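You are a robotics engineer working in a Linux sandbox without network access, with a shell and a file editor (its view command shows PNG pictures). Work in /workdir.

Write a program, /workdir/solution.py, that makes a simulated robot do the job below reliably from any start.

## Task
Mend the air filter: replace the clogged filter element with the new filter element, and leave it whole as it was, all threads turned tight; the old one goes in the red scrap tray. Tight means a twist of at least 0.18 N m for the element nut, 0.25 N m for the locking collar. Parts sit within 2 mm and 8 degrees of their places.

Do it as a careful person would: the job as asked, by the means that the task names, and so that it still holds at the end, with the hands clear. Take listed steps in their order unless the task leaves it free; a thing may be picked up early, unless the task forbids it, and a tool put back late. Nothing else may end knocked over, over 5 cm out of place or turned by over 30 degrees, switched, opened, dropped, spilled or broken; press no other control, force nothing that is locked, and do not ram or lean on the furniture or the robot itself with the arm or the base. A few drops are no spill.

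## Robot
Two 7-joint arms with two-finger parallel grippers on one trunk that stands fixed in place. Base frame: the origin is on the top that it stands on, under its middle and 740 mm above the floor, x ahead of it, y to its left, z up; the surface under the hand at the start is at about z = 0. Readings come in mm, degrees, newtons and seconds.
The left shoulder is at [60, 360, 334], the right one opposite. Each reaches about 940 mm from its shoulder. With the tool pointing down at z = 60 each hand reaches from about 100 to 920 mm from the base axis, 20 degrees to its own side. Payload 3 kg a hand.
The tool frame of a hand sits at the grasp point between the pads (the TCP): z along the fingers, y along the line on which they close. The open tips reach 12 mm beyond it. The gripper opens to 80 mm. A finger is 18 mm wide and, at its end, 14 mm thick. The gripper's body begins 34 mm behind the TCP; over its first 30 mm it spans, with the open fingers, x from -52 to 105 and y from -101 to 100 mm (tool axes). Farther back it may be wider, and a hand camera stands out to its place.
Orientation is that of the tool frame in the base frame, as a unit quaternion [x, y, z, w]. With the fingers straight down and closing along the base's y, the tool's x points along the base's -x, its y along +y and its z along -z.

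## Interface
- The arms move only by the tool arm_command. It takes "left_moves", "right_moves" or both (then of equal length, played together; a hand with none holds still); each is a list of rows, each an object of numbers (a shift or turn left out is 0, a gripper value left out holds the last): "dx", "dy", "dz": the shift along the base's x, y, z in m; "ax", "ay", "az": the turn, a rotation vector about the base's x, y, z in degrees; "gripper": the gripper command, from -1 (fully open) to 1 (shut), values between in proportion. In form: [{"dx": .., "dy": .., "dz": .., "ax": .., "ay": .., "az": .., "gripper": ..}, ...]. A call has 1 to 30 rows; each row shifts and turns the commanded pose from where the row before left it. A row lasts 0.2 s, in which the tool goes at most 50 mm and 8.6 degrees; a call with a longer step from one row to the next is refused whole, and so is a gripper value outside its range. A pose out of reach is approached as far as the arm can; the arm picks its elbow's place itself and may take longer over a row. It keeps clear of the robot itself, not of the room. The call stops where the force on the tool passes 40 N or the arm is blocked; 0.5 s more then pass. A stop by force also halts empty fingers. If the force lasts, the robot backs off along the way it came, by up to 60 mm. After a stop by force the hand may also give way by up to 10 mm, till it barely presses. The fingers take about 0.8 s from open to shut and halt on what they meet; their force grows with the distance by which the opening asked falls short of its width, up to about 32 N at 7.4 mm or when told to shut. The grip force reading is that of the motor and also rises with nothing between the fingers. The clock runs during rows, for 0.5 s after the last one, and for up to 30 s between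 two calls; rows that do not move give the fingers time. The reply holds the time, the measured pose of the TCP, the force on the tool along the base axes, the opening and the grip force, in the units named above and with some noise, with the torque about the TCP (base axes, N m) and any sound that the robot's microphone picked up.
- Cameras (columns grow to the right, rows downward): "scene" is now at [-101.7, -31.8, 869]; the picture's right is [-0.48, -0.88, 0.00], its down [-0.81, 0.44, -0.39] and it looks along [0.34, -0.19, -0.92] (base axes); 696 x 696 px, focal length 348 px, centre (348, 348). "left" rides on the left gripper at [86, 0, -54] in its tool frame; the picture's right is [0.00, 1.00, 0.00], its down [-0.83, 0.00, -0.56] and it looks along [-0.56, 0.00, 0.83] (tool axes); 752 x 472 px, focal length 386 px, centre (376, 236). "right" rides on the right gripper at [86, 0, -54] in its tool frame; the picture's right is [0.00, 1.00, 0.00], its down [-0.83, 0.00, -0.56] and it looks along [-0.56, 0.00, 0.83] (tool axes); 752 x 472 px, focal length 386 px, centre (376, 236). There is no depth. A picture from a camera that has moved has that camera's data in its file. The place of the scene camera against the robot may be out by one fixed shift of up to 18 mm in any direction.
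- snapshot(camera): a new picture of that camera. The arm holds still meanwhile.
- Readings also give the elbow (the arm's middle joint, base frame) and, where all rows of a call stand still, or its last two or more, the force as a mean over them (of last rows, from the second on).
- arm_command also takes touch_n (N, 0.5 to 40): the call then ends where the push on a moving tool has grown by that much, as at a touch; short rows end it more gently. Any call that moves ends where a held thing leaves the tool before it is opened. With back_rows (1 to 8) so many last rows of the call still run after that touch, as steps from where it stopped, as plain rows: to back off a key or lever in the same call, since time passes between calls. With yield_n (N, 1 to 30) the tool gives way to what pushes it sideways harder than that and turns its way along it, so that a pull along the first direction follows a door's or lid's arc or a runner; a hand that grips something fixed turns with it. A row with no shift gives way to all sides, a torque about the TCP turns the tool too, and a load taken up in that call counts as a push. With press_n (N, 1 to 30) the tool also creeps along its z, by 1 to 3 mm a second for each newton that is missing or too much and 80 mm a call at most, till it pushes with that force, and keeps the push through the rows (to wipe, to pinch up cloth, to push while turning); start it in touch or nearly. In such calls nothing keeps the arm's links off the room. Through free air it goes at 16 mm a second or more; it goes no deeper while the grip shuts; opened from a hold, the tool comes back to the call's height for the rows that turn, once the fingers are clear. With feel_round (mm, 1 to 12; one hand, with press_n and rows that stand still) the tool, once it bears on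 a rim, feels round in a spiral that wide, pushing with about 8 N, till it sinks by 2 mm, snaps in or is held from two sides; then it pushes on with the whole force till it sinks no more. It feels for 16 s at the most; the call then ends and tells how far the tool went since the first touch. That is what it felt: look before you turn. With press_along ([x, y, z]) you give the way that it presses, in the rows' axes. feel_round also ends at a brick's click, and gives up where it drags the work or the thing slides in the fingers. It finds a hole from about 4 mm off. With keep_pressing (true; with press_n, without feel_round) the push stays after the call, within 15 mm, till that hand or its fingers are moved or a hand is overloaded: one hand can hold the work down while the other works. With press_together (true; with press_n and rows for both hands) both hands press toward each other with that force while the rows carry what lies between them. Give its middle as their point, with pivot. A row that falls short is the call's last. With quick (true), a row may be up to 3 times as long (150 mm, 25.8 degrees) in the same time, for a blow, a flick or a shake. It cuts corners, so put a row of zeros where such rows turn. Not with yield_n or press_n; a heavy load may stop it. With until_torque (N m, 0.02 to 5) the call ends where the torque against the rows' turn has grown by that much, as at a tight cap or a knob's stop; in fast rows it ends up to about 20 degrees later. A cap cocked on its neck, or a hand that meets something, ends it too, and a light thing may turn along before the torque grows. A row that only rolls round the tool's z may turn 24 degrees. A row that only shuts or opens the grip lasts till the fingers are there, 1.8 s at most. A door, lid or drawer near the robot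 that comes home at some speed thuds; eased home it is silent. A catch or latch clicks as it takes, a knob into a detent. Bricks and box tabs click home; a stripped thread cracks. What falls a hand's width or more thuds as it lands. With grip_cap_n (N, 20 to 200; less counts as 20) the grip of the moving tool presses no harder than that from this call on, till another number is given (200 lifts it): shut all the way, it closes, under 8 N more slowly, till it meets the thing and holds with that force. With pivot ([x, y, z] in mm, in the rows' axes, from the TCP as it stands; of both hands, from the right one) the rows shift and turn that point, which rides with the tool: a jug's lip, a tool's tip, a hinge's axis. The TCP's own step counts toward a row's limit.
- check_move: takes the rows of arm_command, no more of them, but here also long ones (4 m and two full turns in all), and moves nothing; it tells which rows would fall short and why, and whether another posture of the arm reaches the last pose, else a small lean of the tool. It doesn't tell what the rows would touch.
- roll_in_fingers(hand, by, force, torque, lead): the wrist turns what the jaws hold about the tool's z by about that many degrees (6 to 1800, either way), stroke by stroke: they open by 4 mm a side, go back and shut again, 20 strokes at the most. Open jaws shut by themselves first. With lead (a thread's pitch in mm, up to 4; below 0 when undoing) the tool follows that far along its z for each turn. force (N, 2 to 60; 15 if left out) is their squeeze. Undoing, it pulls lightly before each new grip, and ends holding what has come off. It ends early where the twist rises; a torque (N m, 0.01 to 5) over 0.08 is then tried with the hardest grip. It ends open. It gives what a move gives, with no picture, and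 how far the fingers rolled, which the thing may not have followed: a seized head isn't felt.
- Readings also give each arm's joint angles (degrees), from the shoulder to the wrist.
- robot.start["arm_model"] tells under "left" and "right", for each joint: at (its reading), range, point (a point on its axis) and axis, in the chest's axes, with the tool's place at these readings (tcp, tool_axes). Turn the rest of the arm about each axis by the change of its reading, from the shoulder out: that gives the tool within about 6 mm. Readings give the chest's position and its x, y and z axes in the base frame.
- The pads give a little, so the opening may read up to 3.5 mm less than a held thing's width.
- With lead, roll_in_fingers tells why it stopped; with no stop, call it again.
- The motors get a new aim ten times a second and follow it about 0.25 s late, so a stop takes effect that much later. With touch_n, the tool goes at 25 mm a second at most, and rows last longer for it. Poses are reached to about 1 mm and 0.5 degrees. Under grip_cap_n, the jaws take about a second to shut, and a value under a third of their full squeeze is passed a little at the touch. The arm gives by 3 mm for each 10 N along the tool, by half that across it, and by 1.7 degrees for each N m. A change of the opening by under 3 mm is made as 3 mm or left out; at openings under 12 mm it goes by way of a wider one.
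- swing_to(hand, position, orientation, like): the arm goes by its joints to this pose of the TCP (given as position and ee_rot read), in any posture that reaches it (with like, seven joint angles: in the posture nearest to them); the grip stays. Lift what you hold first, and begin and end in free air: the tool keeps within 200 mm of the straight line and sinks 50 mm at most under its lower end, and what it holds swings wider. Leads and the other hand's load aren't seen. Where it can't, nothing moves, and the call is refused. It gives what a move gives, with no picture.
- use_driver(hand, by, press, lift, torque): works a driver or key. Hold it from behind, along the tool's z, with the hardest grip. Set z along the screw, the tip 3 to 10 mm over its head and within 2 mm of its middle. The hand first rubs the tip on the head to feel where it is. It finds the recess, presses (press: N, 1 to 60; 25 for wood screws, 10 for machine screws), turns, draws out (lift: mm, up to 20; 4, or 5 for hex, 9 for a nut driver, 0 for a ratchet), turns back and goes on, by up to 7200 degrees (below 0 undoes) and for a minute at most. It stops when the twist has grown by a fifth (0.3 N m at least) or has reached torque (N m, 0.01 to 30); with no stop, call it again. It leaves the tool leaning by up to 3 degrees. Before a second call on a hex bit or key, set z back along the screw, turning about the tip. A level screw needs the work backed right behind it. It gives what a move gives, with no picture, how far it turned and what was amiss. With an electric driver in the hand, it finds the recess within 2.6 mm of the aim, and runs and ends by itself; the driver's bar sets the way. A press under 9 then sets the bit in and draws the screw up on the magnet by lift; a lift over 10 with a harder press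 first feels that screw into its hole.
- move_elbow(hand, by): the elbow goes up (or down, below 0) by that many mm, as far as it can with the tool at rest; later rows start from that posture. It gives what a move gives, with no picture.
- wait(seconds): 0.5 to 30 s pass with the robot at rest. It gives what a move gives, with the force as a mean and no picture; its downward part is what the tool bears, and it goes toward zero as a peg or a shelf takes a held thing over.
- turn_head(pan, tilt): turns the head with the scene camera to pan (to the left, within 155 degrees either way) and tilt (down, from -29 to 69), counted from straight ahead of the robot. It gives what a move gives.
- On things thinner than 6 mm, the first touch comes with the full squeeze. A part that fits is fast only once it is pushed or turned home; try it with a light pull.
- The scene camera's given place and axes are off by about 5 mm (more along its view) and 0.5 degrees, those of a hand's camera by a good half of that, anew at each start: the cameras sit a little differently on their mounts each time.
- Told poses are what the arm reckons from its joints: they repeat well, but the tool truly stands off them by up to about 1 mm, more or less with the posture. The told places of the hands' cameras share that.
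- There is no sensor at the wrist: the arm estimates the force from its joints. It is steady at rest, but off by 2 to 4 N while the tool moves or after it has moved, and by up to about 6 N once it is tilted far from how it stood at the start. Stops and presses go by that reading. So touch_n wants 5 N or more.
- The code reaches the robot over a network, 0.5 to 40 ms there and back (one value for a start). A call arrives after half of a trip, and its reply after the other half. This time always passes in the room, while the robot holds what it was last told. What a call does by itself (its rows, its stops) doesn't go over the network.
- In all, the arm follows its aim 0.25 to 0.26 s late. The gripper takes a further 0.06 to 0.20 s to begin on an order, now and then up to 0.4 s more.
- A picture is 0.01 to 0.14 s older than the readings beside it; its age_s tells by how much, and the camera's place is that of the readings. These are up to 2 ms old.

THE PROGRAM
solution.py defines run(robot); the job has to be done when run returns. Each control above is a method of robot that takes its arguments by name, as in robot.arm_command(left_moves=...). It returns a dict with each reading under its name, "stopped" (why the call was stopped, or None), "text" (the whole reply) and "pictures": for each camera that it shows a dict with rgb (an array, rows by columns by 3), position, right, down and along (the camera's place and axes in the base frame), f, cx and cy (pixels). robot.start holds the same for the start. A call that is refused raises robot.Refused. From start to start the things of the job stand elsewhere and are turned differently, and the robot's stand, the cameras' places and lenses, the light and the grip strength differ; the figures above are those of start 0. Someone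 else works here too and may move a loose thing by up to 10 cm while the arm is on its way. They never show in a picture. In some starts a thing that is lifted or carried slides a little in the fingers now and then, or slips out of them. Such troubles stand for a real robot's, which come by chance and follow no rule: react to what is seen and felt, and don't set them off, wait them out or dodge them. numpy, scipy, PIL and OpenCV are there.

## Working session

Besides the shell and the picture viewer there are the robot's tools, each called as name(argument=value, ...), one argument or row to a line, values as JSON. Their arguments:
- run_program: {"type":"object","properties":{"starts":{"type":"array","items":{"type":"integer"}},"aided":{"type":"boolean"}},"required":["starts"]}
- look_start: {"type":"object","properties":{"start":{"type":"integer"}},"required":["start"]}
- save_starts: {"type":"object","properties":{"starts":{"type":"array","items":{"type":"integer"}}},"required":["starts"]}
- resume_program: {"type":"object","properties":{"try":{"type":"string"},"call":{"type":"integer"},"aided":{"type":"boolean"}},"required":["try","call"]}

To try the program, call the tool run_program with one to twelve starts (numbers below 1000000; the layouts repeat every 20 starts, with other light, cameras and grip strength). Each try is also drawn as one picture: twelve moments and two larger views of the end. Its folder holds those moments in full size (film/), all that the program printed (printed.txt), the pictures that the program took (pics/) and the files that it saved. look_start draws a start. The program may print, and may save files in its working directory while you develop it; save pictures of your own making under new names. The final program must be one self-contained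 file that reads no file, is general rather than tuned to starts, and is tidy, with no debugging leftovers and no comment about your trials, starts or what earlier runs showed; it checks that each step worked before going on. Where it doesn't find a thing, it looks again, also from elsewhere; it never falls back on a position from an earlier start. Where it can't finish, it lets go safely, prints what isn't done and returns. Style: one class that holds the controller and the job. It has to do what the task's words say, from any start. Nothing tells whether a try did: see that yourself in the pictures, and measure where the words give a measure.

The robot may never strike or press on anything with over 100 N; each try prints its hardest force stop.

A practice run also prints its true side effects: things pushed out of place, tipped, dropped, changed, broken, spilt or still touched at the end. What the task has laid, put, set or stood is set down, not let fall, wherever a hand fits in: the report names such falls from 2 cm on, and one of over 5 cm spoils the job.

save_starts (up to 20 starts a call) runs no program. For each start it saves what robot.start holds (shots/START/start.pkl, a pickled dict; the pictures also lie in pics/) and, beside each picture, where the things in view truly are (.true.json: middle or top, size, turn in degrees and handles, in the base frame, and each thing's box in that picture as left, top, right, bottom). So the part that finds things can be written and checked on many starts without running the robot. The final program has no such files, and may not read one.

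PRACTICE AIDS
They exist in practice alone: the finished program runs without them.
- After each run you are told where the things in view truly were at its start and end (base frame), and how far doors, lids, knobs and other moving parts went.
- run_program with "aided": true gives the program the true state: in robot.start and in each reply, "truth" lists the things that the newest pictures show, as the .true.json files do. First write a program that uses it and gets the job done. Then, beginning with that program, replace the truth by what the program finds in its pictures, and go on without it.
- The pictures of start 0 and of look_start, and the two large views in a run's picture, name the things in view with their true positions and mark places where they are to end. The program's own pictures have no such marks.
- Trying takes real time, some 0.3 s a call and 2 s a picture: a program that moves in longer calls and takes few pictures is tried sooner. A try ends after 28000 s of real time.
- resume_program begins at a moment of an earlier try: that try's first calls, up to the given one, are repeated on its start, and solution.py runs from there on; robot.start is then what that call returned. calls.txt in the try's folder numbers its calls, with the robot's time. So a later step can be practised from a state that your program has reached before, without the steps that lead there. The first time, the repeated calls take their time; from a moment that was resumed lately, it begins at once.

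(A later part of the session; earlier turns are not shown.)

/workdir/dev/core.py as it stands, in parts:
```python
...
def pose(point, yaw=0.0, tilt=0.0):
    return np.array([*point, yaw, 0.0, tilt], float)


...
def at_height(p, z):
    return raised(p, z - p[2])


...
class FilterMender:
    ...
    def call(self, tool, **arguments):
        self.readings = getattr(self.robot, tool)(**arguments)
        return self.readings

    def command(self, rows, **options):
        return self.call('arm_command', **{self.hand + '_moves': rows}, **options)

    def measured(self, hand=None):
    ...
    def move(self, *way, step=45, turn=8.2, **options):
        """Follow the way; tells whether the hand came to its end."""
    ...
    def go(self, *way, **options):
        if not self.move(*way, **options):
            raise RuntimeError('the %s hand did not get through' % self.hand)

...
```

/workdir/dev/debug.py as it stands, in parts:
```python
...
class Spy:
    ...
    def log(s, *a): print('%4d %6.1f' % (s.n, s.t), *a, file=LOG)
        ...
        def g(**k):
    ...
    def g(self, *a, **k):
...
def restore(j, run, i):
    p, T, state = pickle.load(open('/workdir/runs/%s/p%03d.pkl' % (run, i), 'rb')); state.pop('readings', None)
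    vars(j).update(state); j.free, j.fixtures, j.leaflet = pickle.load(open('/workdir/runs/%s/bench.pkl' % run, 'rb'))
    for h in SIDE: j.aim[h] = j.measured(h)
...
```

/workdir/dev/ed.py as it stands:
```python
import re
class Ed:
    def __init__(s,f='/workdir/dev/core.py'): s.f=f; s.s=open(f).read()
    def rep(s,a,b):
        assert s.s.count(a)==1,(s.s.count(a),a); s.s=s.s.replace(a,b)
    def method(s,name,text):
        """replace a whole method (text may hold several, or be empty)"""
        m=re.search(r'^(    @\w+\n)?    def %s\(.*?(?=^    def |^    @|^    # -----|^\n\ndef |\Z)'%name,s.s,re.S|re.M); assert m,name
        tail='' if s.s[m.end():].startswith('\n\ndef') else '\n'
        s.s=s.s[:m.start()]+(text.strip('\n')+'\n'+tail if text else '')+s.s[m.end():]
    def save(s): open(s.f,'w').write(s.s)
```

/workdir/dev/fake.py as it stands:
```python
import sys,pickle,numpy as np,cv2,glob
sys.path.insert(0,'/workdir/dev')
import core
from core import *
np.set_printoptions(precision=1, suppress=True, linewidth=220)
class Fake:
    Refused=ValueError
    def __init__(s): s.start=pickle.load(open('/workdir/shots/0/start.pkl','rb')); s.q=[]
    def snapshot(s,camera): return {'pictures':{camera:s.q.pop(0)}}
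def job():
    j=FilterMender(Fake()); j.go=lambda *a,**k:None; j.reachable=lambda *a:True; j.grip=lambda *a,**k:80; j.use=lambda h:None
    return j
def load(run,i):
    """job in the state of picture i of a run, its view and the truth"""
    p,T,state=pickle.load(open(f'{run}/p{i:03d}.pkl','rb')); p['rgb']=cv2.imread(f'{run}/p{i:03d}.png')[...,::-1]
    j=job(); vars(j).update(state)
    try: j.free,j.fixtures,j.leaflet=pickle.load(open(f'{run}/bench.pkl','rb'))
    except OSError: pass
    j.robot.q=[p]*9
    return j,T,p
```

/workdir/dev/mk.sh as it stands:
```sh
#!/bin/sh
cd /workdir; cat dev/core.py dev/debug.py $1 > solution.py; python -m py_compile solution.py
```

```bash
cd /workdir/runs; f() { grep -v 'hardest press\|move_elbow' $1/log.txt | awk -v a=$2 -v b=$3 '$1>=a && $1<=b' | sed 's/stopped in row/row/; s/(left hand): changed by as much as was asked/touch/; s/elbow \[.*//' | cut -c1-200; }; f 025_start21 440 640; echo; f 025_start37 490 600
```

```text
 441  467.4    look p012 [242.9 183.9 242.5 -43.9   0.    0. ] tray [ 222.3 -219.7]; new element [-0.6 -4.5]
 443  471.6        {'touch_n': 6} p [277.2 151.4  97.8] F [-0.9, 1.0, 2.5] Tz 0.17 w 37.6 row 9 touch
 446  473.6    look p013 [277.2 151.4 137.3 -44.    0.1   0. ] bowl [-0.  -0.5]
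 446  473.6    done {'bowl': ([277.0, 152.0, 55.0], -84.0, 0)}
 446  473.6 >> bring nut bench left
 448  473.6    plan left [ 229.8    9.6  136.7 -229.1    0.     0. ]
 452  481.6 >> take nut [ 229.8    9.6  136.7 -229.1    0.     0. ] left
 461  495.5    stroke nut 240.0 True undone 240 F [-1.7, 6.4, 5.3] yaw 152.0 z 130.0 
 466  511.7    stroke nut 240.0 True undone 480 F [-1.3, 3.0, 4.1] yaw 33.0 z 131.0 
 472  528.6    stroke nut 240.0 True undone 720 F [-2.4, 1.3, 3.7] yaw -87.0 z 132.0 
 477  544.8    stroke nut 240.0 True undone 960 F [-1.7, 1.8, 3.7] yaw 153.0 z 133.0 
 484  562.4    stroke nut 240.0 True undone 1200 F [-2.2, 1.5, 4.6] yaw 34.0 z 134.0 
 489  578.4    stroke nut 240.0 True undone 1440 F [-0.6, 2.7, 5.9] yaw -86.0 z 134.0 
 497  596.8    stroke nut 240.0 True undone 1680 F [-2.9, 1.3, 0.8] yaw 154.0 z 135.0 
 498  597.6        {'touch_n': 7} p [229.8   9.6 141.5] F [-1.6, 0.8, 0.2] Tz 0.15 w 24.1 row 1 touch
 506  615.4    stroke nut 240.0 True undone 1920 F [-1.5, -1.0, 0.4] yaw 34.0 z 135.0 
 508  618.6        {'touch_n': 7} p [229.8  10.  142. ] F [-1.6, -0.2, 0.9] Tz 0.1 w 24.8 row 5 touch
 509  619.7    held nut [0.2 0.3 7.5 1. ] tcp [230.2   9.7 142.5] w 24.8
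 509  619.7        {'touch_n': 12} p [230.2   9.7 142.5] F [-2.7, -0.2, 0.0] Tz 0.11 w 24.8 row 2 touch
 509  619.7    !! FAIL in take : the left hand did not get through
 509  619.7 >> empty_hand left
 510  621.2       wait {'seconds': 1.0} p [230.2   9.8 142.4] F [-2.2, -0.6, 0.0] Tz 0.09 w 24.8 
 514  623.2    plan left [ 229.8    9.6  136.7 -229.1    0.     0. ]
 518  632.4 >> take nut [ 229.8    9.6  136.7 -229.1    0.     0. ] left
 524  644.3    stroke nut 240.0 True undone 1760 F [-1.3, 0.2, 0.3] yaw -88.0 z 135.0 
 526  647.6        {'touch_n': 7} p [229.6   9.9 142.6] F [-0.3, -0.1, 1.0] Tz 0.13 w 24.7 row 5 touch
 527  648.7    held nut [-0.5 -0.   7.6  0. ] tcp [229.5   9.9 142.6] w 24.7
 527  648.7        {'touch_n': 12} p [229.5   9.9 142.6] F [-1.4, -0.8, 2.3] Tz 0.14 w 24.7 row 2 touch
 527  648.7    !! FAIL in take : the left hand did not get through
 527  648.7 >> empty_hand left
 528  650.2       wait {'seconds': 1.0} p [229.5   9.9 142.6] F [-1.7, -0.7, 2.2] Tz 0.17 w 24.7 
 532  652.3    plan left [ 229.8    9.6  136.7 -229.1    0.     0. ]
 535  660.8 >> take nut [ 229.8    9.6  136.7 -229.1    0.     0. ] left
 541  672.4    stroke nut 240.0 True undone 1760 F [1.4, 3.6, 0.2] yaw -86.0 z 135.0 
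 542  673.5        {'touch_n': 7} p [230.   10.  141.8] F [0.4, 0.2, -0.1] Tz 0.18 w 24.8 row 3 touch
 549  690.7    stroke nut 240.0 True undone 1999 F [-0.5, 0.8, 1.3] yaw -86.0 z 135.0 
 550  691.8        {'touch_n': 7} p [230.3  10.1 142.2] F [-0.5, 0.9, 1.4] Tz -0.01 w 24.8 row 3 touch
 556  708.7    stroke nut 240.0 True undone 2240 F [-2.0, 0.5, 1.6] yaw -86.0 z 135.0 
 557  709.9        {'touch_n': 7} p [229.7  10.1 142. ] F [-1.8, -0.2, 1.1] Tz -0.02 w 24.8 row 3 touch
 567  729.2    stroke nut 240.0 True undone 2480 F [1.0, 3.7, -0.4] yaw -86.0 z 135.0 
 568  730.4        {'touch_n': 7} p [229.4  10.1 141.9] F [-0.1, 1.0, -1.2] Tz 0.1 w 24.8 row 3 touch
 569  731.3        {'touch_n': 7} p [229.4  10.1 141.8] F [-0.5, 0.5, -0.1] Tz 0.12 w 24.8 row 1 touch
 578  749.9    stroke nut 240.0 True undone 2719 F [0.1, 1.8, 1.6] yaw -86.0 z 135.0 
 579  751.0        {'touch_n': 7} p [229.7  10.  142. ] F [0.1, -1.9, 0.3] Tz 0.13 w 24.8 row 3 touch
 585  768.4    stroke nut 240.0 True undone 2960 F [-1.6, 3.1, 3.8] yaw -86.0 z 135.0 
 586  769.5        {'touch_n': 7} p [230.2   9.9 142.3] F [-0.9, -2.2, 2.5] Tz 0.23 w 24.8 row 3 touch
 593  786.5    stroke nut 240.0 True undone 3200 F [-1.1, 0.4, 1.2] yaw 154.0 z 135.0 
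 595  789.9        {'touch_n': 7} p [229.8   9.9 142.7] F [-1.6, 0.8, 1.2] Tz 0.2 w 24.1 row 5 touch
 596  791.0    held nut [-0.1  0.2  7.8  0. ] tcp [229.9   9.7 142.8] w 24.1
 596  791.0        {'touch_n': 12} p [229.9   9.7 142.8] F [-2.3, 0.2, 1.9] Tz 0.22 w 24.1 row 2 touch
 596  791.0    !! FAIL in take : the left hand did not get through
 596  791.0 >> empty_hand left
 597  792.5       wait {'seconds': 1.0} p [229.9   9.9 142.8] F [-2.1, 0.0, 1.3] Tz 0.23 w 24.1 
 601  794.5    plan left [ 229.8    9.6  136.7 -229.1    0.     0. ]
 608  805.8 >> take nut [ 229.8    9.6  136.7 -229.1    0.     0. ] left
 615  818.2    stroke nut 240.0 True undone 1760 F [-2.4, -1.5, 0.1] yaw 33.0 z 135.0 
 617  821.6        {'touch_n': 7} p [229.9  10.  142.2] F [0.4, 0.3, 1.1] Tz 0.22 w 25.0 row 5 touch
 618  822.6    held nut [-0.1 -0.   7.2  0. ] tcp [229.9  10.  142.2] w 25.0
 618  822.6        {'touch_n': 12} p [229.9  10.  142.2] F [-1.0, 1.9, 0.8] Tz 0.35 w 25.0 row 2 touch
 618  822.6    !! FAIL in take : the left hand did not get through
 618  822.6 >> empty_hand left
 619  824.1       wait {'seconds': 1.0} p [229.9  10.  142.2] F [-1.1, 1.3, 1.3] Tz 0.32 w 25.0 
 623  826.1    plan left [ 229.8    9.6  136.7 -229.1    0.     0. ]
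 626  834.6 >> take nut [ 229.8    9.6  136.7 -229.1    0.     0. ] left
 632  846.1    stroke nut 240.0 True undone 1760 F [-1.8, 0.5, 1.0] yaw 33.0 z 135.0 
 633  847.3        {'touch_n': 7} p [229.6   9.9 142.3] F [-1.4, 0.7, 0.5] Tz 0.1 w 24.8 row 3 touch
 639  863.8    stroke nut 240.0 True undone 2000 F [-0.6, 3.6, 3.1] yaw 33.0 z 135.0 
 640  864.9        {'touch_n': 7} p [229.6   9.9 141.8] F [-0.3, 0.1, 1.5] Tz 0.06 w 25.0 row 3 touch

 495  571.5    stroke nut 240.0 True undone 1201 F [-1.2, -0.5, 2.6] yaw 30.0 z 133.0 
 500  587.6    stroke nut 240.0 True undone 1441 F [-0.8, 0.3, 2.2] yaw -89.0 z 134.0 
 507  605.1    stroke nut 240.0 True undone 1680 F [-0.8, -0.2, -0.3] yaw 151.0 z 135.0 
 509  608.4        {'touch_n': 7} p [280.1  60.  142.1] F [-0.4, 0.1, 1.1] Tz 0.06 w 25.0 row 5 touch
 510  609.4    held nut [0.1 0.  7.1 0. ] tcp [280.1  60.  142.1] w 25.0
 510  609.4        {'touch_n': 12} p [280.1  60.  142.1] F [-0.4, 0.2, -0.2] Tz 0.14 w 25.0 row 2 touch
 510  609.4    !! FAIL in take : the left hand did not get through
 510  609.4 >> empty_hand left
 511  610.9       wait {'seconds': 1.0} p [280.1  60.  142.1] F [-0.5, 0.2, 0.0] Tz 0.14 w 25.0 
 515  613.0    plan left [ 279.8   59.9  136.7 -218.8    0.     0. ]
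 518  621.6 >> take nut [ 279.8   59.9  136.7 -218.8    0.     0. ] left
 524  633.6    stroke nut 240.0 True undone 1760 F [0.7, 0.6, 0.5] yaw 153.0 z 135.0 
 525  634.8        {'touch_n': 7} p [279.6  59.8 142.4] F [0.8, 0.6, 0.6] Tz -0.05 w 24.8 row 3 touch
 531  651.4    stroke nut 240.0 True undone 2000 F [0.4, 1.1, -1.0] yaw 153.0 z 135.0 
 532  652.5        {'touch_n': 7} p [280.1  60.  142.1] F [0.2, 0.9, -1.2] Tz -0.1 w 25.0 row 3 touch
 539  670.1    stroke nut 239.0 True undone 2239 F [-0.6, 0.2, -0.7] yaw 153.0 z 135.0 
 540  671.4        {'touch_n': 7} p [279.5  59.8 142.6] F [-1.0, 0.6, -0.4] Tz 0.31 w 24.8 row 4 touch
 548  690.0    stroke nut 241.0 True undone 2480 F [3.6, 1.5, -0.1] yaw 35.0 z 135.0 
 550  693.3        {'touch_n': 7} p [279.6  59.8 142.4] F [-0.1, 0.4, 0.8] Tz 0.1 w 24.4 row 5 touch
 551  694.3    held nut [-0.6 -0.4  7.4  0. ] tcp [279.3  60.1 142.4] w 24.4
 551  694.3        {'touch_n': 12} p [279.3  60.1 142.4] F [-0.6, 1.1, -0.5] Tz 0.14 w 24.4 row 2 touch
 551  694.3    !! FAIL in take : the left hand did not get through
 551  694.3 >> empty_hand left
 552  695.9       wait {'seconds': 1.0} p [279.4  60.  142.4] F [-0.8, 1.0, -0.3] Tz 0.14 w 24.2 
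 556  697.7    plan left [ 279.8   59.9  136.7 -218.8    0.     0. ]
 560  707.1 >> take nut [ 279.8   59.9  136.7 -218.8    0.     0. ] left
 570  721.8    stroke nut 240.0 True undone 1760 F [-0.4, 0.2, 0.4] yaw -94.0 z 135.0 
 572  725.2        {'touch_n': 7} p [279.8  60.  141.8] F [-0.1, 0.8, -0.7] Tz 0.04 w 24.4 row 5 touch
 573  726.3    held nut [-0.2  0.   7.1  0. ] tcp [279.8  59.9 142.1] w 24.4
 573  726.3        {'touch_n': 12} p [279.8  59.9 142.1] F [0.2, -0.1, -1.0] Tz -0.03 w 24.4 row 2 touch
 573  726.3    !! FAIL in take : the left hand did not get through
 573  726.3 >> empty_hand left
 574  727.8       wait {'seconds': 1.0} p [279.8  59.9 141.9] F [0.2, 0.0, -0.8] Tz -0.03 w 24.4 
 578  729.9    plan left [ 279.8   59.9  136.7 -218.8    0.     0. ]
 581  738.5 >> take nut [ 279.8   59.9  136.7 -218.8    0.     0. ] left
 587  750.1    stroke nut 240.0 True undone 1760 F [0.2, -0.3, -0.5] yaw 147.0 z 135.0 
 589  753.3        {'touch_n': 7} p [279.8  60.1 142.5] F [1.1, -0.7, -1.3] Tz 0.11 w 25.2 row 5 touch
 590  754.4    held nut [-0.2 -0.1  7.7  0. ] tcp [279.8  60.  142.7] w 25.2
 590  754.4        {'touch_n': 12} p [279.8  60.  142.7] F [1.0, -1.3, -0.8] Tz 0.21 w 25.2 row 2 touch
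 590  754.4    !! FAIL in take : the left hand did not get through
 590  754.4 >> empty_hand left
 591  756.0       wait {'seconds': 1.0} p [279.8  60.1 142.7] F [0.0, 0.2, 1.5] Tz 0.21 w 25.2 
 595  757.8    plan left [ 279.8   59.9  136.7 -218.8    0.     0. ]
 598  766.4 >> take nut [ 279.8   59.9  136.7 -218.8    0.     0. ] left
```

```bash
cd /workdir/runs; cat > /tmp/f.sh <<'E'
#!/bin/sh
grep -v 'hardest press\|move_elbow' /workdir/runs/$1/log.txt | awk -v a=$2 -v b=$3 '$1>=a && $1<=b' | sed 's/stopped in row/row/; s/(left hand): changed by as much as was asked/touch/; s/(right hand): changed by as much as was asked/touch/; s/elbow \[.*//; s/  */ /g' | cut -c1-${4:-190}
E
chmod +x /tmp/f.sh; cp /tmp/f.sh ../dev/f.sh; grep -n 'FAIL' 025_start23/log.txt | cut -c1-100 | awk 'NR>4' | head -30; echo; grep FAIL 025_start22/log.txt | cut -c1-100 | awk 'NR>4'| head -30
```

```text
85: 518  665.5    !! FAIL in set_down : the left hand did not get through
95: 580  685.1    !! FAIL in approach : the right hand did not get through
112: 658  725.3    !! FAIL in plan : the right hand did not get through
256: 807  869.3    !! FAIL in fit : the left hand did not get through
294: 847  910.7    !! FAIL in fit : the nut did not take its thread
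333: 888  957.4    !! FAIL in fit : the nut did not take its thread
369: 925 1002.0    !! FAIL in fit : the nut did not take its thread
400: 961 1034.6    !! FAIL in fit : the left hand did not get through
427: 992 1060.1    !! FAIL in plan : no hand can bring the nut to the filter
434: 997 1064.8    !! FAIL in search : the right hand did not get through

 518  505.6    !! FAIL in approach : the right hand did not get through
```

```bash
cd /workdir/runs; grep FAIL 025_start23/log.txt | cut -c1-100 | awk 'NR>4' | head -30; echo ----;  grep FAIL 025_start22/log.txt | cut -c1-100| head -30; ../dev/f.sh 025_start23 500 930 170 | head -120
```

```text
 518  665.5    !! FAIL in set_down : the left hand did not get through
 580  685.1    !! FAIL in approach : the right hand did not get through
 658  725.3    !! FAIL in plan : the right hand did not get through
 807  869.3    !! FAIL in fit : the left hand did not get through
 847  910.7    !! FAIL in fit : the nut did not take its thread
 888  957.4    !! FAIL in fit : the nut did not take its thread
 925 1002.0    !! FAIL in fit : the nut did not take its thread
 961 1034.6    !! FAIL in fit : the left hand did not get through
 992 1060.1    !! FAIL in plan : no hand can bring the nut to the filter
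 997 1064.8    !! FAIL in search : the right hand did not get through
----
 279  298.9    !! FAIL in plan : the right hand did not get through
 283  303.5    !! FAIL in plan : the right hand did not get through
 287  307.5    !! FAIL in plan : the right hand did not get through
 291  312.1    !! FAIL in plan : the right hand did not get through
 518  505.6    !! FAIL in approach : the right hand did not get through
 504 641.0 stroke nut 239.0 True undone 1759 F [1.9, -0.1, 0.1] yaw 51.0 z 135.0 
 505 642.4 {'touch_n': 7} p [280.1 9.5 142.2] F [-0.6, 0.3, 1.1] Tz 0.13 w 24.2 row 5 touch
 512 659.8 stroke nut 240.0 True undone 1999 F [-1.4, -1.6, -0.7] yaw -68.0 z 135.0 
 515 663.8 held nut [ 0.2 -0.1 7.6 0. ] tcp [280.1 10.2 148.6] w 24.9
 518 665.5 !! SLID nut [133.4 114.1 146. 82. ] tcp [233.1 57. 159.9] w 0.0
 518 665.5 {} p [233.1 57. 159.9] F [0.4, -3.1, 1.4] Tz 0.2 w 0.0 row 7 (left hand): the held thing left the tool heard: thud, thud
 518 665.5 !! FAIL in set_down : the left hand did not get through
 518 665.5 >> empty_hand left
 519 667.0 !! SLID nut [126.1 124.4 149. 43. ] tcp [233. 57. 159.9] w 0.0
 519 667.0 wait {'seconds': 1.0} p [233. 57. 159.9] F [0.8, -2.7, 0.6] Tz 0.23 w 0.0 
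 521 669.1 >> search nut left
 524 670.4 look p013 [230.3 9.6 310. 0. 0. 0. ] nut [ 1.6 -1.5]; new element [ 0.8 -0.5]
 571 674.5 plan right [177.6 222.5 14.7 78.6 0. 0. ]
 575 680.5 look p014 [167.6 172.6 165. 78.6 0. 0. ] nut [ 0.1 -1.4]
 577 682.9 look p015 [177.6 222.5 43. 78.6 0. 0. ] nut [-0.1 0.8]
 580 685.1 {} p [177.6 222.1 42.7] F [-0.2, 2.0, 0.1] Tz 0.09 w 46.0 right hand out of reach, approached as far as the arm can: row 1 (row 1: the arm would meet the robot
 580 685.1 !! FAIL in approach : the right hand did not get through
 580 685.1 >> empty_hand right
 581 686.7 wait {'seconds': 1.0} p [177.6 222.1 42.7] F [-0.1, 2.1, 0.0] Tz 0.09 w 46.0 
 583 690.1 >> search nut right
 587 691.6 look p016 [175.9 174.8 310. 90. 0. 0. ] bowl [2.7 0.3]; nut [ 0. -1.2]
 634 695.4 plan right [176. 222.8 14.7 78.7 0. 0. ]
 638 701.7 look p017 [166.1 172.9 165. 78.7 0. 0. ] nut [ 0.3 -1. ]
 640 703.4 look p018 [176. 222.8 43. 78.7 0. 0. ] nut [-0.5 0.9]
 645 707.1 >> take nut [175.5 224.9 14.7 78.7 0. 0. ] right
 648 710.9 held nut [-0.8 -1.6 4.1 43. ] tcp [175.2 222.5 34.1] w 25.5
 652 714.4 look p019 [187.2 90.7 159.7 -16.9 0. 0. ] tray [ 0. -3.1]; bowl [ 2.1 -0.1]; new element [ 1.9 -4.8]
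 654 718.6 {'touch_n': 6} p [196.8 86.1 15. ] F [-2.2, 0.0, 2.9] Tz 0.17 w 25.3 row 10 touch
 655 719.5 !! SLID nut [-1.2 0.3 4.9 43. ] tcp [196.8 86.1 14.9] w 44.4
 657 720.4 look p020 [196.8 86.1 43.3 -17. -0.2 -0. ] nut [ 1.1 -1. ]
 657 720.4 done {'nut': ([198.0, 86.0, 10.0], -147.0, 43)}
 657 720.4 >> bring baffle bench right
 658 725.3 !! FAIL in plan : the right hand did not get through
 658 725.3 >> empty_hand right
 664 729.9 plan left [280.3 9.6 127.2 -57.8 0. 0. ]
 669 736.0 >> take baffle [280.3 9.6 127.2 -57.8 0. 0. ] left
 672 740.3 held baffle [-0.7 -0. 10.2 0. ] tcp [280.7 9.6 148.2] w 28.6
 676 743.2 look p021 [155.9 21.5 158.2 17.2 0. 0. ] tray [2. 0.9]; nut [0.1 1.2]; new element [-1.6 1.1]
 681 749.4 look p022 [164.6 24.6 36.6 17.1 0.4 0.1] baffle [-0.9 -1. ]
 681 749.4 done {'baffle': ([165.0, 25.0, 4.0], -16.0, 0)}
 681 749.4 >> bring seal bench left
 683 749.4 plan left [280.3 9.6 119.4 -42.8 0. 0. ]
 686 753.9 >> take seal [280.3 9.6 119.4 -42.8 0. 0. ] left
 693 762.3 look p023 [ 298.6 -130.5 158.4 -139.9 0. 0. ] tray [ 2.9 -1.5]; new element [-0.3 -2.3]
 694 764.0 held seal [0.4 0.1 9.3 0. ] tcp [ 291.6 -136.2 35.3] w 23.3
 698 768.4 look p024 [ 292. -136.8 36.1 -140. -0.4 0. ] seal [ 0.7 -0.2]; new element [ 0.5 -2.1]
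 698 768.4 done {'seal': ([292.0, -136.0, 4.0], 172.0, 0)}
 698 768.4 >> bring old element tray left
 700 768.4 plan left [ 280.3 9.6 100. -117.8 0. 0. ]
 706 774.8 >> take old element [ 280.3 9.6 100. -117.8 0. 0. ] left
 713 783.8 look p025 [ 184.2 -89.8 175. -121. 0. 0. ] tray [-0.8 -2.3]; seal [-0.2 -1.8]; new element [-0.6 -2.4]
 714 785.4 held old element [ 0.7 0.4 12.3 1. ] tcp [ 176.3 -103.5 55.3] w 22.9
 718 789.9 look p026 [ 176.6 -104.2 68.8 -121.1 -0.1 0.3] tray [-1.9 -2.8]; seal [-0.8 -1.2]; old element [-0. -1.3]
 718 789.9 done {'old element': ([177.0, -103.0, 22.0], -91.0, 0)}
 718 789.9 >> bring new element filter left
 720 789.9 plan left [ 315.4 -80.4 30. -239.9 0. 0. ]
 724 795.6 look p027 [ 340.9 -124.4 165. -239.9 0. 0. ] tray [2.3 1.1]; seal [1. 0.8]; old element [-5.8 3.6]; new element [0.1 0.5]
 726 797.2 look p028 [ 315.4 -80.4 64. -239.9 0. 0. ] seal [0.6 0.3]; old element [-9.1 3.2]; new element [-0. -1.2]
 727 798.1 >> take new element [ 316. -79.2 30. -239.9 0. 0. ] left
 730 802.0 held new element [-0. 0.2 11.3 0. ] tcp [315.2 -79. 49.3] w 22.9
 738 812.3 done {'new element': ([280.0, 9.0, 88.0], -178.0, 0)}
 738 812.3 >> bring seal filter left
 740 812.3 plan left [ 292.6 -135.7 13.4 -139.9 0. 0. ]
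 744 814.9 look p031 [ 331.4 -102.9 165. -139.9 0. 0. ] tray [ 3.7 -0.8]; seal [ 1. -0.4]; old element [-5.7 -2.8]
 746 816.7 look p032 [ 292.6 -135.7 36. -139.9 0. 0. ] seal [1.2 0.1]
 750 819.7 >> take seal [ 293.2 -135.9 13.4 -139.9 0. 0. ] left
 753 824.1 held seal [-0.6 -0.8 9.7 0. ] tcp [ 293. -136.1 33.7] w 20.5
 762 834.8 done {'seal': ([280.0, 10.0, 110.0], -175.0, 0)}
 762 834.8 >> bring baffle filter left
 764 834.8 plan left [164.1 24. 13.2 2.2 0. 0. ]
 768 839.6 look p035 [113.3 22. 165. 2.2 0. 0. ] tray [0.9 0.2]; nut [1.4 0.2]; baffle [ 0.9 -0.6]
 770 841.6 look p036 [164.1 24. 36. 2.2 0. 0. ] baffle [ 0.3 -1. ]
 772 843.2 >> take baffle [165.3 24. 13.2 2.2 0. 0. ] left
 775 846.8 held baffle [0.2 0.4 9.2 0. ] tcp [165.2 24.6 33.2] w 28.6
 783 854.2 done {'baffle': ([280.0, 10.0, 118.0], -41.0, 0)}
 783 854.2 >> bring nut filter left
 785 854.2 plan left [199.4 86.2 14.7 -63. 0. 0. ]
 790 858.9 look p039 [176.3 131.5 165. -63. 0. 0. ] tray [-0.8 6.1]; bowl [-2.3 -1.2]; nut [-1.3 -0.2]
 792 860.5 look p040 [199.4 86.2 43. -63. 0. 0. ] nut [-0.7 -1.9]
 796 863.5 >> take nut [197.3 84.1 14.7 -63. 0. 0. ] left
 799 867.2 held nut [ 1.2 0.9 4.4 43. ] tcp [196.8 84.5 34.4] w 25.5
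 807 869.3 !! FAIL in fit : the left hand did not get through
 807 869.3 >> empty_hand left
 813 873.8 look p041 [187.3 90.9 159.7 -18.4 0. 0. ] tray [1.4 3.2]; bowl [-1.2 -1.6]
 818 879.9 look p042 [196. 88. 42.9 -18.5 -0.1 -0.2] nut [-0.2 -1.8]
 819 882.3 >> search nut left
 822 883.7 look p043 [145.8 87.2 310. 0. 0. 0. ] tray [0.3 2.4]; nut [-1.2 0.3]
 824 883.7 plan left [194.8 89.3 14.7 -18.5 0. 0. ]
 829 887.4 look p044 [146.6 105.5 165. -18.5 0. 0. ] tray [1.1 3.8]; nut [-0.7 -1.2]
 831 889.0 look p045 [194.8 89.3 43. -18.5 0. 0. ] nut [ 0.8 -2.2]
 836 892.7 >> take nut [196.8 86.8 14.7 -18.5 0. 0. ] left
 839 896.5 held nut [ 1.1 1. 3.5 44. ] tcp [196.7 86.7 34.5] w 25.5
 847 910.7 !! FAIL in fit : the nut did not take its thread
 847 910.7 >> empty_hand left
 853 918.7 look p047 [191.9 96.2 159.7 -63.4 0. 0. ] tray [-0.5 3.8]; bowl [-0.2 -1.9]
 858 925.6 look p048 [195.9 87.2 42.1 -63.3 0.3 0. ] nut [ 0.2 -1. ]
 859 928.2 >> search nut left
 862 930.3 look p049 [146.2 88. 310. 0. 0. 0. ] tray [0.8 0.6]; nut [0.4 0.7]
 864 930.3 plan left [196.4 89.7 14.7 -18.2 0. 0. ]
 869 933.4 look p050 [148.1 105.6 165. -18.2 0. 0. ] tray [1.6 3.6]; nut [0.8 1. ]
 871 935.0 look p051 [196.4 89.7 43. -18.2 0. 0. ] nut [2.3 0.5]
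 873 936.5 >> take nut [198.3 89.5 14.7 -18.2 0. 0. ] left
 876 940.3 held nut [ 0.8 -0.1 4.6 43. ] tcp [197.8 89.8 34.6] w 25.5
 888 957.4 !! FAIL in fit : the nut did not take its thread
 888 957.4 >> empty_hand left
 894 965.2 look p053 [191.9 96.2 159.7 -63.4 0. 0. ] tray [0. 3.9]
 899 972.1 look p054 [197.2 88.8 43.2 -63.3 -0.2 -0.1] nut [ 1.8 -1.3]
 900 974.8 >> search nut left
 903 977.1 look p055 [147.8 88.7 310. 0. 0. 0. ] tray [2. 1.9]; nut [1.9 1.8]
 905 977.1 plan left [197.9 91.8 14.7 -17.8 0. 0. ]
 910 980.3 look p056 [149.4 107.3 165. -17.8 0. 0. ] tray [1.4 4.1]; nut [1.4 0.6]
 912 982.0 look p057 [197.9 91.8 43. -17.8 0. 0. ] nut [ 1.9 -0. ]
 914 983.5 >> take nut [197.9 90. 14.7 -17.8 0. 0. ] left
 917 987.7 held nut [ 2.7 -1.5 4.4 43. ] tcp [198. 90.6 34.4] w 23.3
 922 992.2 !! SLID nut [ 2. -1.1 4.2 46. ] tcp [280.6 9.6 142.2] w 23.1
 925 1002.0 !! FAIL in fit : the nut did not take its thread
 925 1002.0 >> empty_hand left
```

```bash
cd /workdir/runs; grep -v 'hardest press' 025_start22/log.txt | awk '$1>=20 && $1<=312' | grep -v 'move_elbow.*out of reach' | sed 's/  */ /g' | cut -c1-330 | head -40; grep -A1 -B3 '658  725.3    !! FAIL' 025_start23/log.txt | cut -c1-330; grep -B2 '518  505.6    !! FAIL' 025_start22/log.txt | cut -c1-330
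```

```text
 24 17.1 calibrate left [180. 59.6 0. ] [2.19, 1.26, -0.55, -0.04, 0.02, 0.01] true [180.0, 60.0, 58.0]
 24 17.1 leaflet (array([ 317., -104., 0.]), array([279.1, 329.4, 0. ])) ([391.0, 114.0, 133.0], -85.0) fixtures 802
 24 17.1 >> bring bowl bench left
 24 17.1 >> turn_collar left
 28 19.1 look p008 [ 309.7 68.7 300. -176. 0. 0. ] tray [-0.1 3.8]; new element [0.4 2.3]
 67 32.0 collar_arc right (np.int64(-95), np.int64(-60))
 82 41.1 calibrate right [180.1 59.8 0. ] [0.65, 0.55, 0.38, 0.1, -0.04, 0.0] true [180.0, 60.0, 58.0]
 133 112.5 stroke collar 36.0 True undone 282 F [3.6, 5.9, -3.1] yaw -169.0 z 59.0 elbow [ 206. -183. 567.]
 252 262.2 stroke collar 35.0 True undone 985 F [-0.2, 2.7, -1.7] yaw 173.0 z 62.0 elbow [ 213. -192. 569.]
 263 277.1 {'touch_n': 7} p [181.2 57.7 64.6] F [0.0, 3.4, -1.5] Tz -0.12 w 57.4 stopped in row 3 (right hand): changed by as much as was asked
 273 287.1 stroke collar 35.0 True undone 1089 F [-2.3, 3.8, 1.9] yaw -83.0 z 63.0 elbow [ 213. -194. 570.]
 278 296.9 done {'collar': ([180.0, 60.0, 63.0], -82.0, 0)}
 279 298.9 {} p [ 280.1 -107. 436.6] F [1.3, -1.6, -0.9] Tz -0.1 w 79.9 stopped in row 8 (right hand): the arm was blocked (forearm on something outside) the right forearm leant on something, up to 25 N
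 279 298.9 !! FAIL in plan : the right hand did not get through
 279 298.9 >> empty_hand right
 280 300.5 wait {'seconds': 1.0} p [ 280. -107. 436.8] F [1.3, -1.5, -0.8] Tz -0.1 w 79.9 the right forearm leant on something, up to 12 N
 281 301.2 {} p [ 280. -107. 436.8] F [1.3, -1.5, -0.9] Tz -0.09 w 79.9 the right forearm leant on something, up to 8 N
 282 301.9 {} p [ 280. -107. 436.8] F [1.3, -1.5, -0.8] Tz -0.09 w 79.9 the right forearm leant on something, up to 8 N
 283 303.5 !! FAIL in plan : the right hand did not get through
 283 303.5 >> empty_hand right
 287 307.5 !! FAIL in plan : the right hand did not get through
 287 307.5 >> empty_hand right
 291 312.1 !! FAIL in plan : the right hand did not get through
 291 312.1 >> empty_hand right
 297 316.9 plan left [180. 59.6 153.5 -53.2 0. 0. ]
 301 322.7 >> take bowl [180. 59.6 153.5 -53.2 0. 0. ] left
 304 330.7 held bowl [ 0.5 0.2 42.8 0. ] tcp [180.1 59.5 246.8] w 37.4
 308 332.2 look p014 [ 293.5 -133.6 242.5 -48.4 0. 0. ] 
 311 337.2 !! SLID bowl [ 0.8 0.2 47.8 0. ] tcp [ 324.3 -167.6 102.8] w 58.5
 657  720.4    done {'nut': ([198.0, 86.0, 10.0], -147.0, 43)}
 657  720.4 >> bring baffle bench right
 658  725.3        {} p [ 356.9 -223.6  518.4] F [-0.8, 1.1, 0.5] Tz 0.08 w 44.4 stopped in row 18 (right hand): the arm was blocked (forearm on something outside) the right forearm leant on something, up to 42 N hardest press of base, trunk or arm so far: 41 N
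 658  725.3    !! FAIL in plan : the right hand did not get through
 658  725.3 >> empty_hand right
 517  504.1        {} p [ 429.9 -359.9  599.4] F [-1.0, -0.6, -1.0] Tz -0.03 w 44.0  hardest press of base, trunk or arm so far: 46 N
 518  505.6        {} p [ 373.5 -264.   499.8] F [1.1, -1.4, -2.1] Tz 0.07 w 44.0 stopped in row 5 (right hand): the arm was blocked the right forearm leant on something, up to 23 N hardest press of base, trunk or arm so far: 46 N
 518  505.6    !! FAIL in approach : the right hand did not get through
```

```bash
cd /workdir/runs; grep -n 'tray' 025_start26/log.txt | sed 's/  */ /g' | cut -c1-220 | head -30; cat ../dev/maps.py
```

```text
144: 548 801.8 look p015 [ 348.6 -87.7 158.4 -178. 0. 0. ] tray [ 9.7 -72.9]; nut [-0.8 4.5]; new element [-1.1 -0.8]
149: 553 807.8 >> bring old element tray left
159: 576 831.0 look p019 [ 302.8 -78.2 165. -110.1 0. 0. ] tray [-0.3 -9.8]; baffle [-1.3 0.8]; seal [2.8 2.1]; new element [0.5 0.2]
167: 599 852.5 look p023 [ 391.8 -97.7 165. -192.7 0. 0. ] tray [-3.8 2.5]; bowl [-1. 7.1]; nut [-1.3 3.5]; seal [0.6 0.4]
178: 626 878.0 look p027 [150.6 -75.8 165. -61.6 0. 0. ] tray [ 0.8 -8.5]; baffle [0.4 0.9]
203: 677 928.0 look p035 [235.8 172.1 165. -82.6 0. 0. ] tray [-3.9 -2.1]; nut [0.1 1. ]
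236: 790 1118.8 look p043 [145. 108.7 300. -49. 0. 0. ] tray [-0.7 -1.3]
249: 982 1356.2 END cpu 8 {'new element': ([230.0, 10.0, 88.0], -149.0, 0), 'bowl': ([230.0, 11.0, 110.0], -88.0, 0), 'guard': ([230.0, 11.0, 100.0], -88.0, 0), 'nut': ([230.0, 10.0, 129.0], 44.0, 0), 'collar': ([230.0, 
import sys; sys.path.insert(0,"dev")
from fake import *
out=[]
for run in sys.argv[1:]:
    seen, wood, red = (np.zeros(GRID.shape[:2], bool) for _ in range(3))
    j=job()
    for i in range(2):
        _,T,p=load(run,i); j.robot.q=[p]
        view=j.snapshot()
        clear = project(view, GRID)[..., 1] < 325
        shown = sample(view, 'wood', GRID)
        seen |= clear & ~np.isnan(shown)
        wood |= clear & (shown > 0.5)
        red |= clear & (sample(view, 'red', GRID) > 0.3)
    im=np.zeros((*seen.shape,3),np.uint8); im[seen]=(255,255,255); im[wood]=(60,120,180); im[red]=(0,0,255)
    free,fix,L=pickle.load(open(run+'/bench.pkl','rb'))
    for q in fix:
        a,b=int((q[0]+60)/4),int((q[1]+520)/4)
        if 0<=a<190 and 0<=b<260 and q[2]<20: im[a,b]=(255,0,0)
    im=im[::-1,::-1]
    a=cv2.resize(p['rgb'][::-1,::-1,::-1],None,fx=190/472,fy=190/472,interpolation=cv2.INTER_AREA)
    out.append(np.hstack([a,im]))
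if len(out)%2: out.append(out[-1]*0)
cv2.imwrite('/tmp/o.png',cv2.resize(np.vstack([np.hstack(out[i:i+2]) for i in range(0,len(out),2)]),None,fx=1.3,fy=1.3))
```

```bash
cd /workdir/runs; ../dev/f.sh 025_start26 553 572 230; ../dev/f.sh 025_start26 0 30 200; ls 025_start22/film; python - <<'E'
import cv2,numpy as np
a=[cv2.imread('025_start26/p%03d.png'%i) for i in (15,17)]
cv2.imwrite('/tmp/o.png',np.hstack(a))
E
```

```text
 553 807.8 look p016 [ 339.6 -88.2 35.8 -178.1 0. 0.1] seal [-0.6 0.6]
 553 807.8 done {'seal': ([339.0, -89.0, 4.0], 171.0, 0)}
 553 807.8 >> bring old element tray left
 555 807.8 plan left [ 230.2 10.6 100. -139. 0. 0. ]
 558 812.0 >> take old element [ 230.2 10.6 100. -139. 0. 0. ] left
 565 821.6 look p017 [138.9 -75.2 175. -79.7 0. 0. ] baffle [0.3 1.5]; seal [3.6 2.3]; new element [2.9 0.7]
 566 823.3 held old element [-0.5 -0. 11.5 0. ] tcp [141.9 -90.5 55.5] w 23.2
 567 826.1 {'touch_n': 6} p [141.5 -91.1 30.2] F [0.4, -1.2, 1.9] Tz -0.01 w 23.2 row 10 touch
 570 828.1 look p018 [141.5 -91.1 64.2 -79.6 0.3 -0. ] baffle [2.2 0.1]; old element [-1. 5.4]; new element [6.3 0.1]
 570 828.1 done {'old element': ([142.0, -92.0, 18.0], -31.0, 0)}
 570 828.1 >> bring new element filter left
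 572 828.1 plan left [ 285.3 -125.9 30. -110.1 0. 0. ]
 0 0.0 >> survey left
 24 17.3 calibrate left [230.2 10.6 0. ] [-0.65, -0.81, 1.7, 0.25, 0.12, 0.01] true [230.0, 10.0, 58.0]
 24 17.3 leaflet (array([ 471.9, -220.1, 0. ]), array([411.4, 210.6, 0. ])) ([533.0, 13.0, 133.0], -82.0) fixtures 910
 24 17.3 >> bring bowl bench left
 24 17.3 >> turn_collar left
 28 19.1 look p008 [ 359.9 19.6 300. -176. 0. 0. ] new element [ 0.4 -3.1]
00_0s.png
01_37s.png
02_87s.png
03_125s.png
04_175s.png
05_243s.png
06_376s.png
07_530s.png
08_653s.png
09_775s.png
10_955s.png
11_1108s.png
```

View /tmp/o.png

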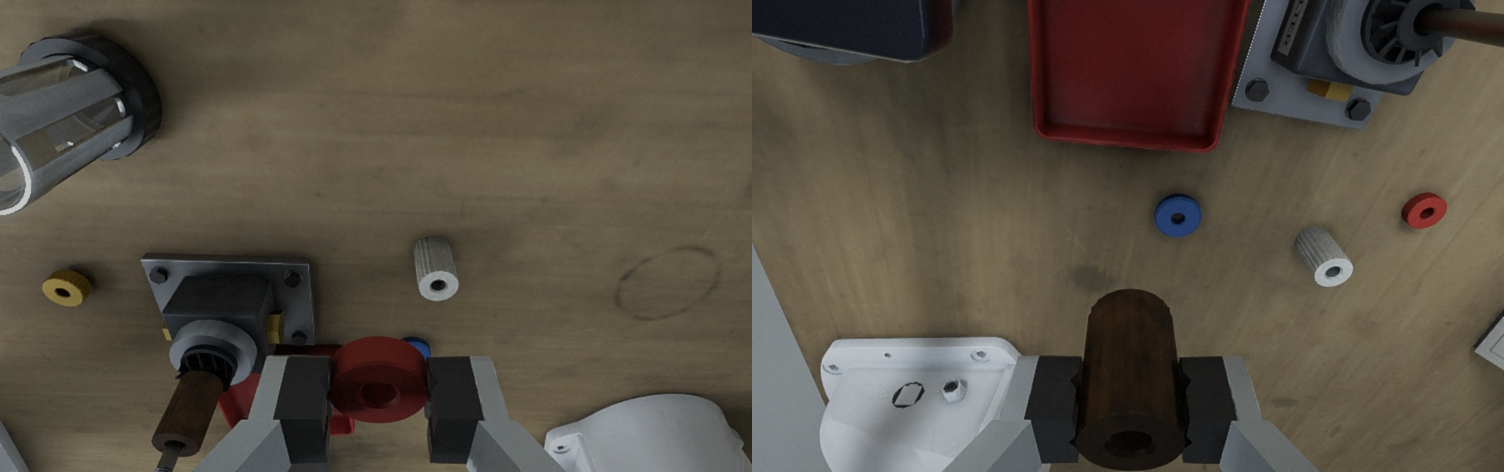

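View /workdir/runs/025_start22/film.png

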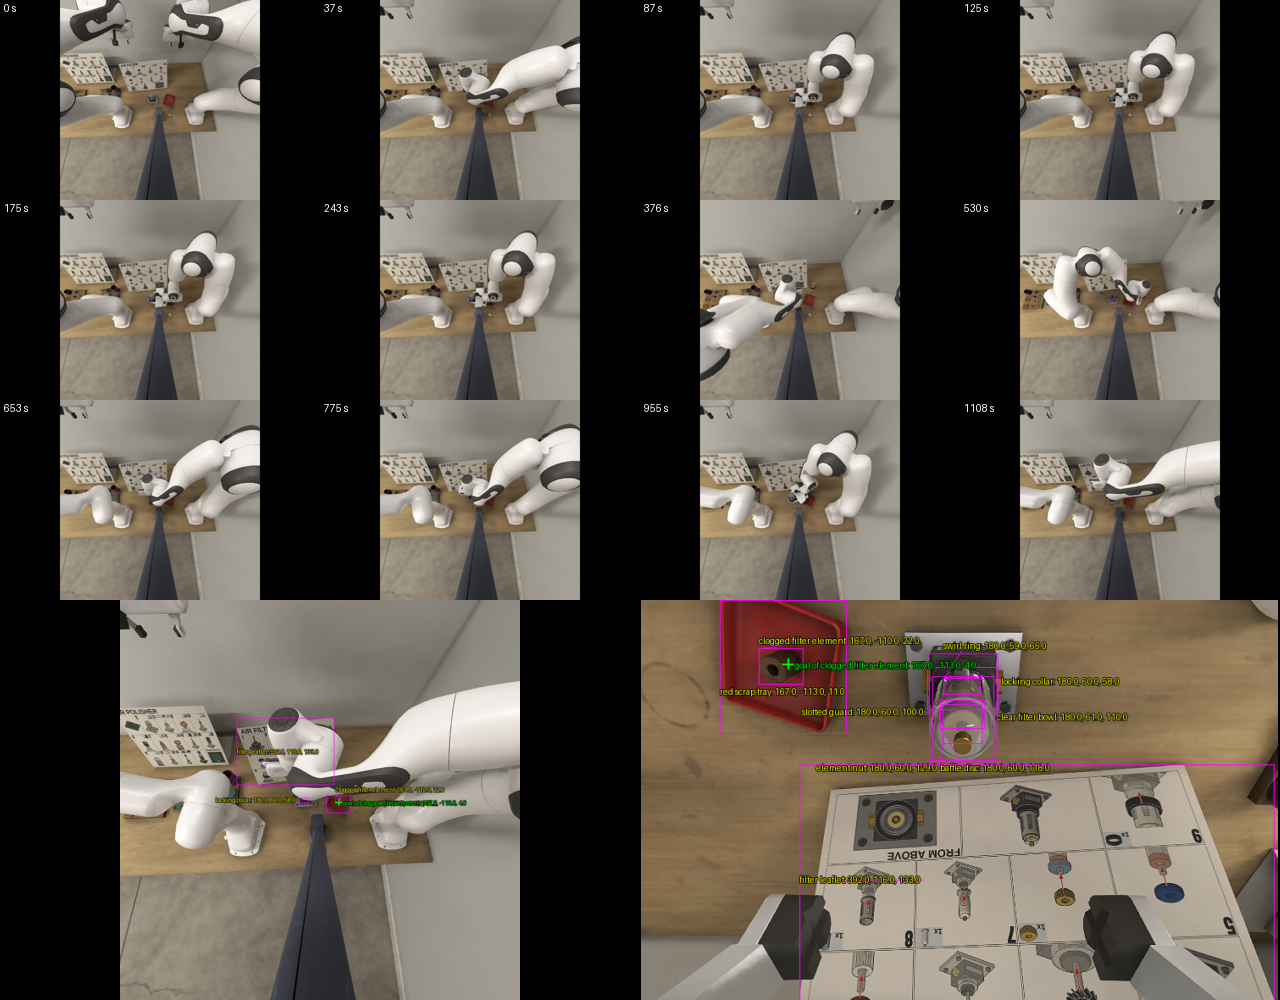

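```bash
cd /workdir; python - <<'E'
import sys; sys.path.insert(0,'dev')
from ed import Ed
e=Ed()
e.method('comes_up','''
    def comes_up(self):
        """Try the held part with a light, lasting pull; if it comes, the hand stays up."""
        before = self.measured()[2]
        goal = at_height(self.aim[self.hand], before + 3.5)
        rows = self.rows([goal], 1, 1)
        self.command(rows + [{}] * 4)
        if self.measured()[2] > before + 2:
            self.aim[self.hand] = goal
            return True
        self.command([{'dz': -row['dz']} for row in rows])
        return False
''')
e.save()
E
cat > dev/x3.py <<'E'
def experiment(j):
    s=j.robot; restore(j,'025_start24',8)
    def st():
        t=s.now.get('collar',{}); b=s.now.get('bowl',{}); g=s.now.get('guard',{}); r=j.readings
        return '%.1f/b%s/g%s/c%s/%s/F%.0f'%(r['left_position'][2],b.get('centre',[0]*3)[2],g.get('centre',[0]*3)[2],t.get('centre',[0]*3)[2],t.get('yaw'),r['left_ft_force'][2])
    print(st())
    for i in range(4): print(j.comes_up(), st())
E
sh dev/mk.sh dev/x3.py
```

```text
(no output)
```

resume_program(
  try="025_start24",
  call=193,
  aided=true,
)

```text
start 24: the program ran to its end; ended at 230 s after 4 calls; force stops 0; side effects: lf bowl is still touched; picture: runs/028_start24/film.png
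truly, at the start (base frame, mm): new filter element middle [228.0, -130.0, 18.0], turned -81.0 degrees; clear filter bowl middle [280.0, 60.0, 111.0], turned -90.0 degrees; slotted guard middle [280.0, 60.0, 100.0], turned -90.0 degrees; element nut middle [280.0, 60.0, 129.0], turned -90.0 degrees; locking collar middle [280.0, 60.0, 58.0], turned -90.0 degrees; scrap top [326.0, -110.0, 4.0], turned -9.0 degrees; filter leaflet middle [559.0, -35.0, 133.0], turned -104.0 degrees; red scrap tray middle [326.0, -110.0, 11.0], turned -9.0 degrees; ribbed grip middle [398.0, 445.0, 54.0], turned -90.0 degrees
truly, at the end (base frame, mm): swirl ring middle [280.0, 60.0, 65.0], turned -90.0 degrees; new filter element middle [228.0, -130.0, 18.0], turned -81.0 degrees; element seal middle [280.0, 60.0, 110.0], turned -90.0 degrees; baffle disc middle [280.0, 60.0, 118.0], turned -90.0 degrees; clear filter bowl middle [280.0, 60.0, 122.0], turned -90.0 degrees; slotted guard middle [280.0, 60.0, 112.0], turned -90.0 degrees; element nut middle [280.0, 60.0, 129.0], turned -90.0 degrees; locking collar middle [280.0, 60.0, 70.0], turned -83.0 degrees; clogged filter element middle [280.0, 60.0, 88.0], turned -90.0 degrees; scrap top [326.0, -110.0, 4.0], turned -9.0 degrees; red scrap tray middle [326.0, -110.0, 11.0], turned -9.0 degrees; filter leaflet middle [559.0, -35.0, 133.0], turned -104.0 degrees; exhaust ring middle [246.0, 441.0, 20.0], turned -90.0 degrees; fleece disc middle [322.0, 445.0, 30.0], turned -90.0 degrees
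154.0/b111.0/g100.0/c63.0/-83.0/F1
True 156.8/b114.0/g103.0/c63.0/-83.0/F-1
True 160.2/b117.0/g106.0/c64.0/-83.0/F-2
True 163.4/b120.0/g109.0/c68.0/-83.0/F-2
True 165.9/b122.0/g112.0/c70.0/-83.0/F-1
```

```bash
cd /workdir; cat > dev/x3.py <<'E'
def experiment(j):
    s=j.robot; restore(j,'025_start22',13); j.hand='right'
    def st(tag):
        h=j.hand; r=j.readings; print(tag,np.round(j.aim[h][:4]).astype(int),np.round(r[h+'_elbow']).astype(int),np.round(r[h+'_joint angles']).astype(int),[x[:70] for x in r['text'].split('\n') if 'leant' in x])
    st('start')
    rest=pose([430,-360,600]); here=j.aim['right']; top=at_height(here,330)
    def trip(a,b,up):
        for p in np.linspace(a,b,5)[1:]:
            ok=j.move(p); st('go %s'%ok)
            if up: j.call('move_elbow',hand='right',by=200); st('   up')
    j.call('move_elbow',hand='right',by=200); st('   up')
    j.go(top); trip(top,rest,1); trip(rest,top,0); trip(top,rest,0)
E
sh dev/mk.sh dev/x3.py
```

```text
(no output)
```

resume_program(
  try="025_start22",
  call=278,
  aided=true,
)

```text
start 22: the program ran to its end; ended at 317 s after 18 calls; force stops 0; side effects: none; picture: runs/029_start22/film.png
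truly, at the start (base frame, mm): new filter element middle [9.0, -104.0, 18.0], turned 151.0 degrees; clear filter bowl middle [180.0, 60.0, 111.0], turned -90.0 degrees; slotted guard middle [180.0, 60.0, 100.0], turned -90.0 degrees; element nut middle [180.0, 60.0, 129.0], turned -90.0 degrees; locking collar middle [180.0, 60.0, 58.0], turned -90.0 degrees; scrap top [167.0, -113.0, 4.0], turned 69.0 degrees; filter leaflet middle [391.0, 114.0, 133.0], turned -85.0 degrees
truly, at the end (base frame, mm): new filter element middle [9.0, -104.0, 18.0], turned 151.0 degrees; clear filter bowl middle [180.0, 60.0, 111.0], turned -90.0 degrees; slotted guard middle [180.0, 60.0, 100.0], turned -90.0 degrees; element nut middle [180.0, 60.0, 129.0], turned -90.0 degrees; locking collar middle [180.0, 60.0, 63.0], turned -82.0 degrees; scrap top [167.0, -113.0, 4.0], turned 69.0 degrees
start [181  60 291   0] [  10 -354  657] [ 44 -18  29 143  11  54  66] []
   up [181  60 291   0] [  10 -354  657] [ 44 -18  29 143  11  54  66] []
go True [243 -45 398   0] [ -49 -427  635] [ 41 -37  15 143  10  73  51] []
   up [243 -45 398   0] [ -48 -426  635] [ 41 -37  15 142   9  73  51] []
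go False [ 282 -108  437    0] [ -61 -446  625] [ 39 -41   7 141   5  80  44] ['the right forearm leant on something, up to 28 N']
   up [ 282 -108  437    0] [ -61 -446  625] [ 39 -42   7 141   5  80  44] ['the right forearm leant on something, up to 8 N']
go False [ 284 -112  438    0] [ -71 -435  624] [ 35 -42  10 140   6  81  41] ['the right forearm leant on something, up to 40 N']
   up [ 284 -112  438    0] [ -70 -435  624] [ 35 -42  10 140   6  81  41] []
go False [ 310 -155  467    0] [ -74 -438  621] [ 33 -43   4 137   3  86  36] ['the right forearm leant on something, up to 16 N']
   up [ 310 -155  467    0] [ -74 -438  621] [ 33 -43   5 137   3  86  36] []
go False [ 317 -166  472    0] [ -73 -437  622] [ 32 -43   3 136   2  87  34] ['the right forearm leant on something, up to 38 N']
go True [ 306 -150  465    0] [ -76 -439  620] [ 33 -43   5 138   4  85  37] ['the right forearm leant on something, up to 13 N']
go True [243 -45 398   0] [ -60 -418  632] [ 37 -38  19 142  12  74  49] []
go True [181  60 330   0] [ -15 -362  652] [ 39 -23  33 139  14  61  63] []
go True [243 -45 398   0] [ -60 -419  632] [ 38 -38  18 142  12  74  49] []
go True [ 306 -150  465    0] [ -78 -437  620] [ 32 -43   6 138   4  85  36] []
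go False [ 322 -177  481    0] [ -83 -425  620] [ 27 -43   5 135   4  88  31] ['the right forearm leant on something, up to 48 N']
go True [ 430 -360  600    0] [ -15 -408  648] [ 20 -30 -13 107  -7 102   7] []
```

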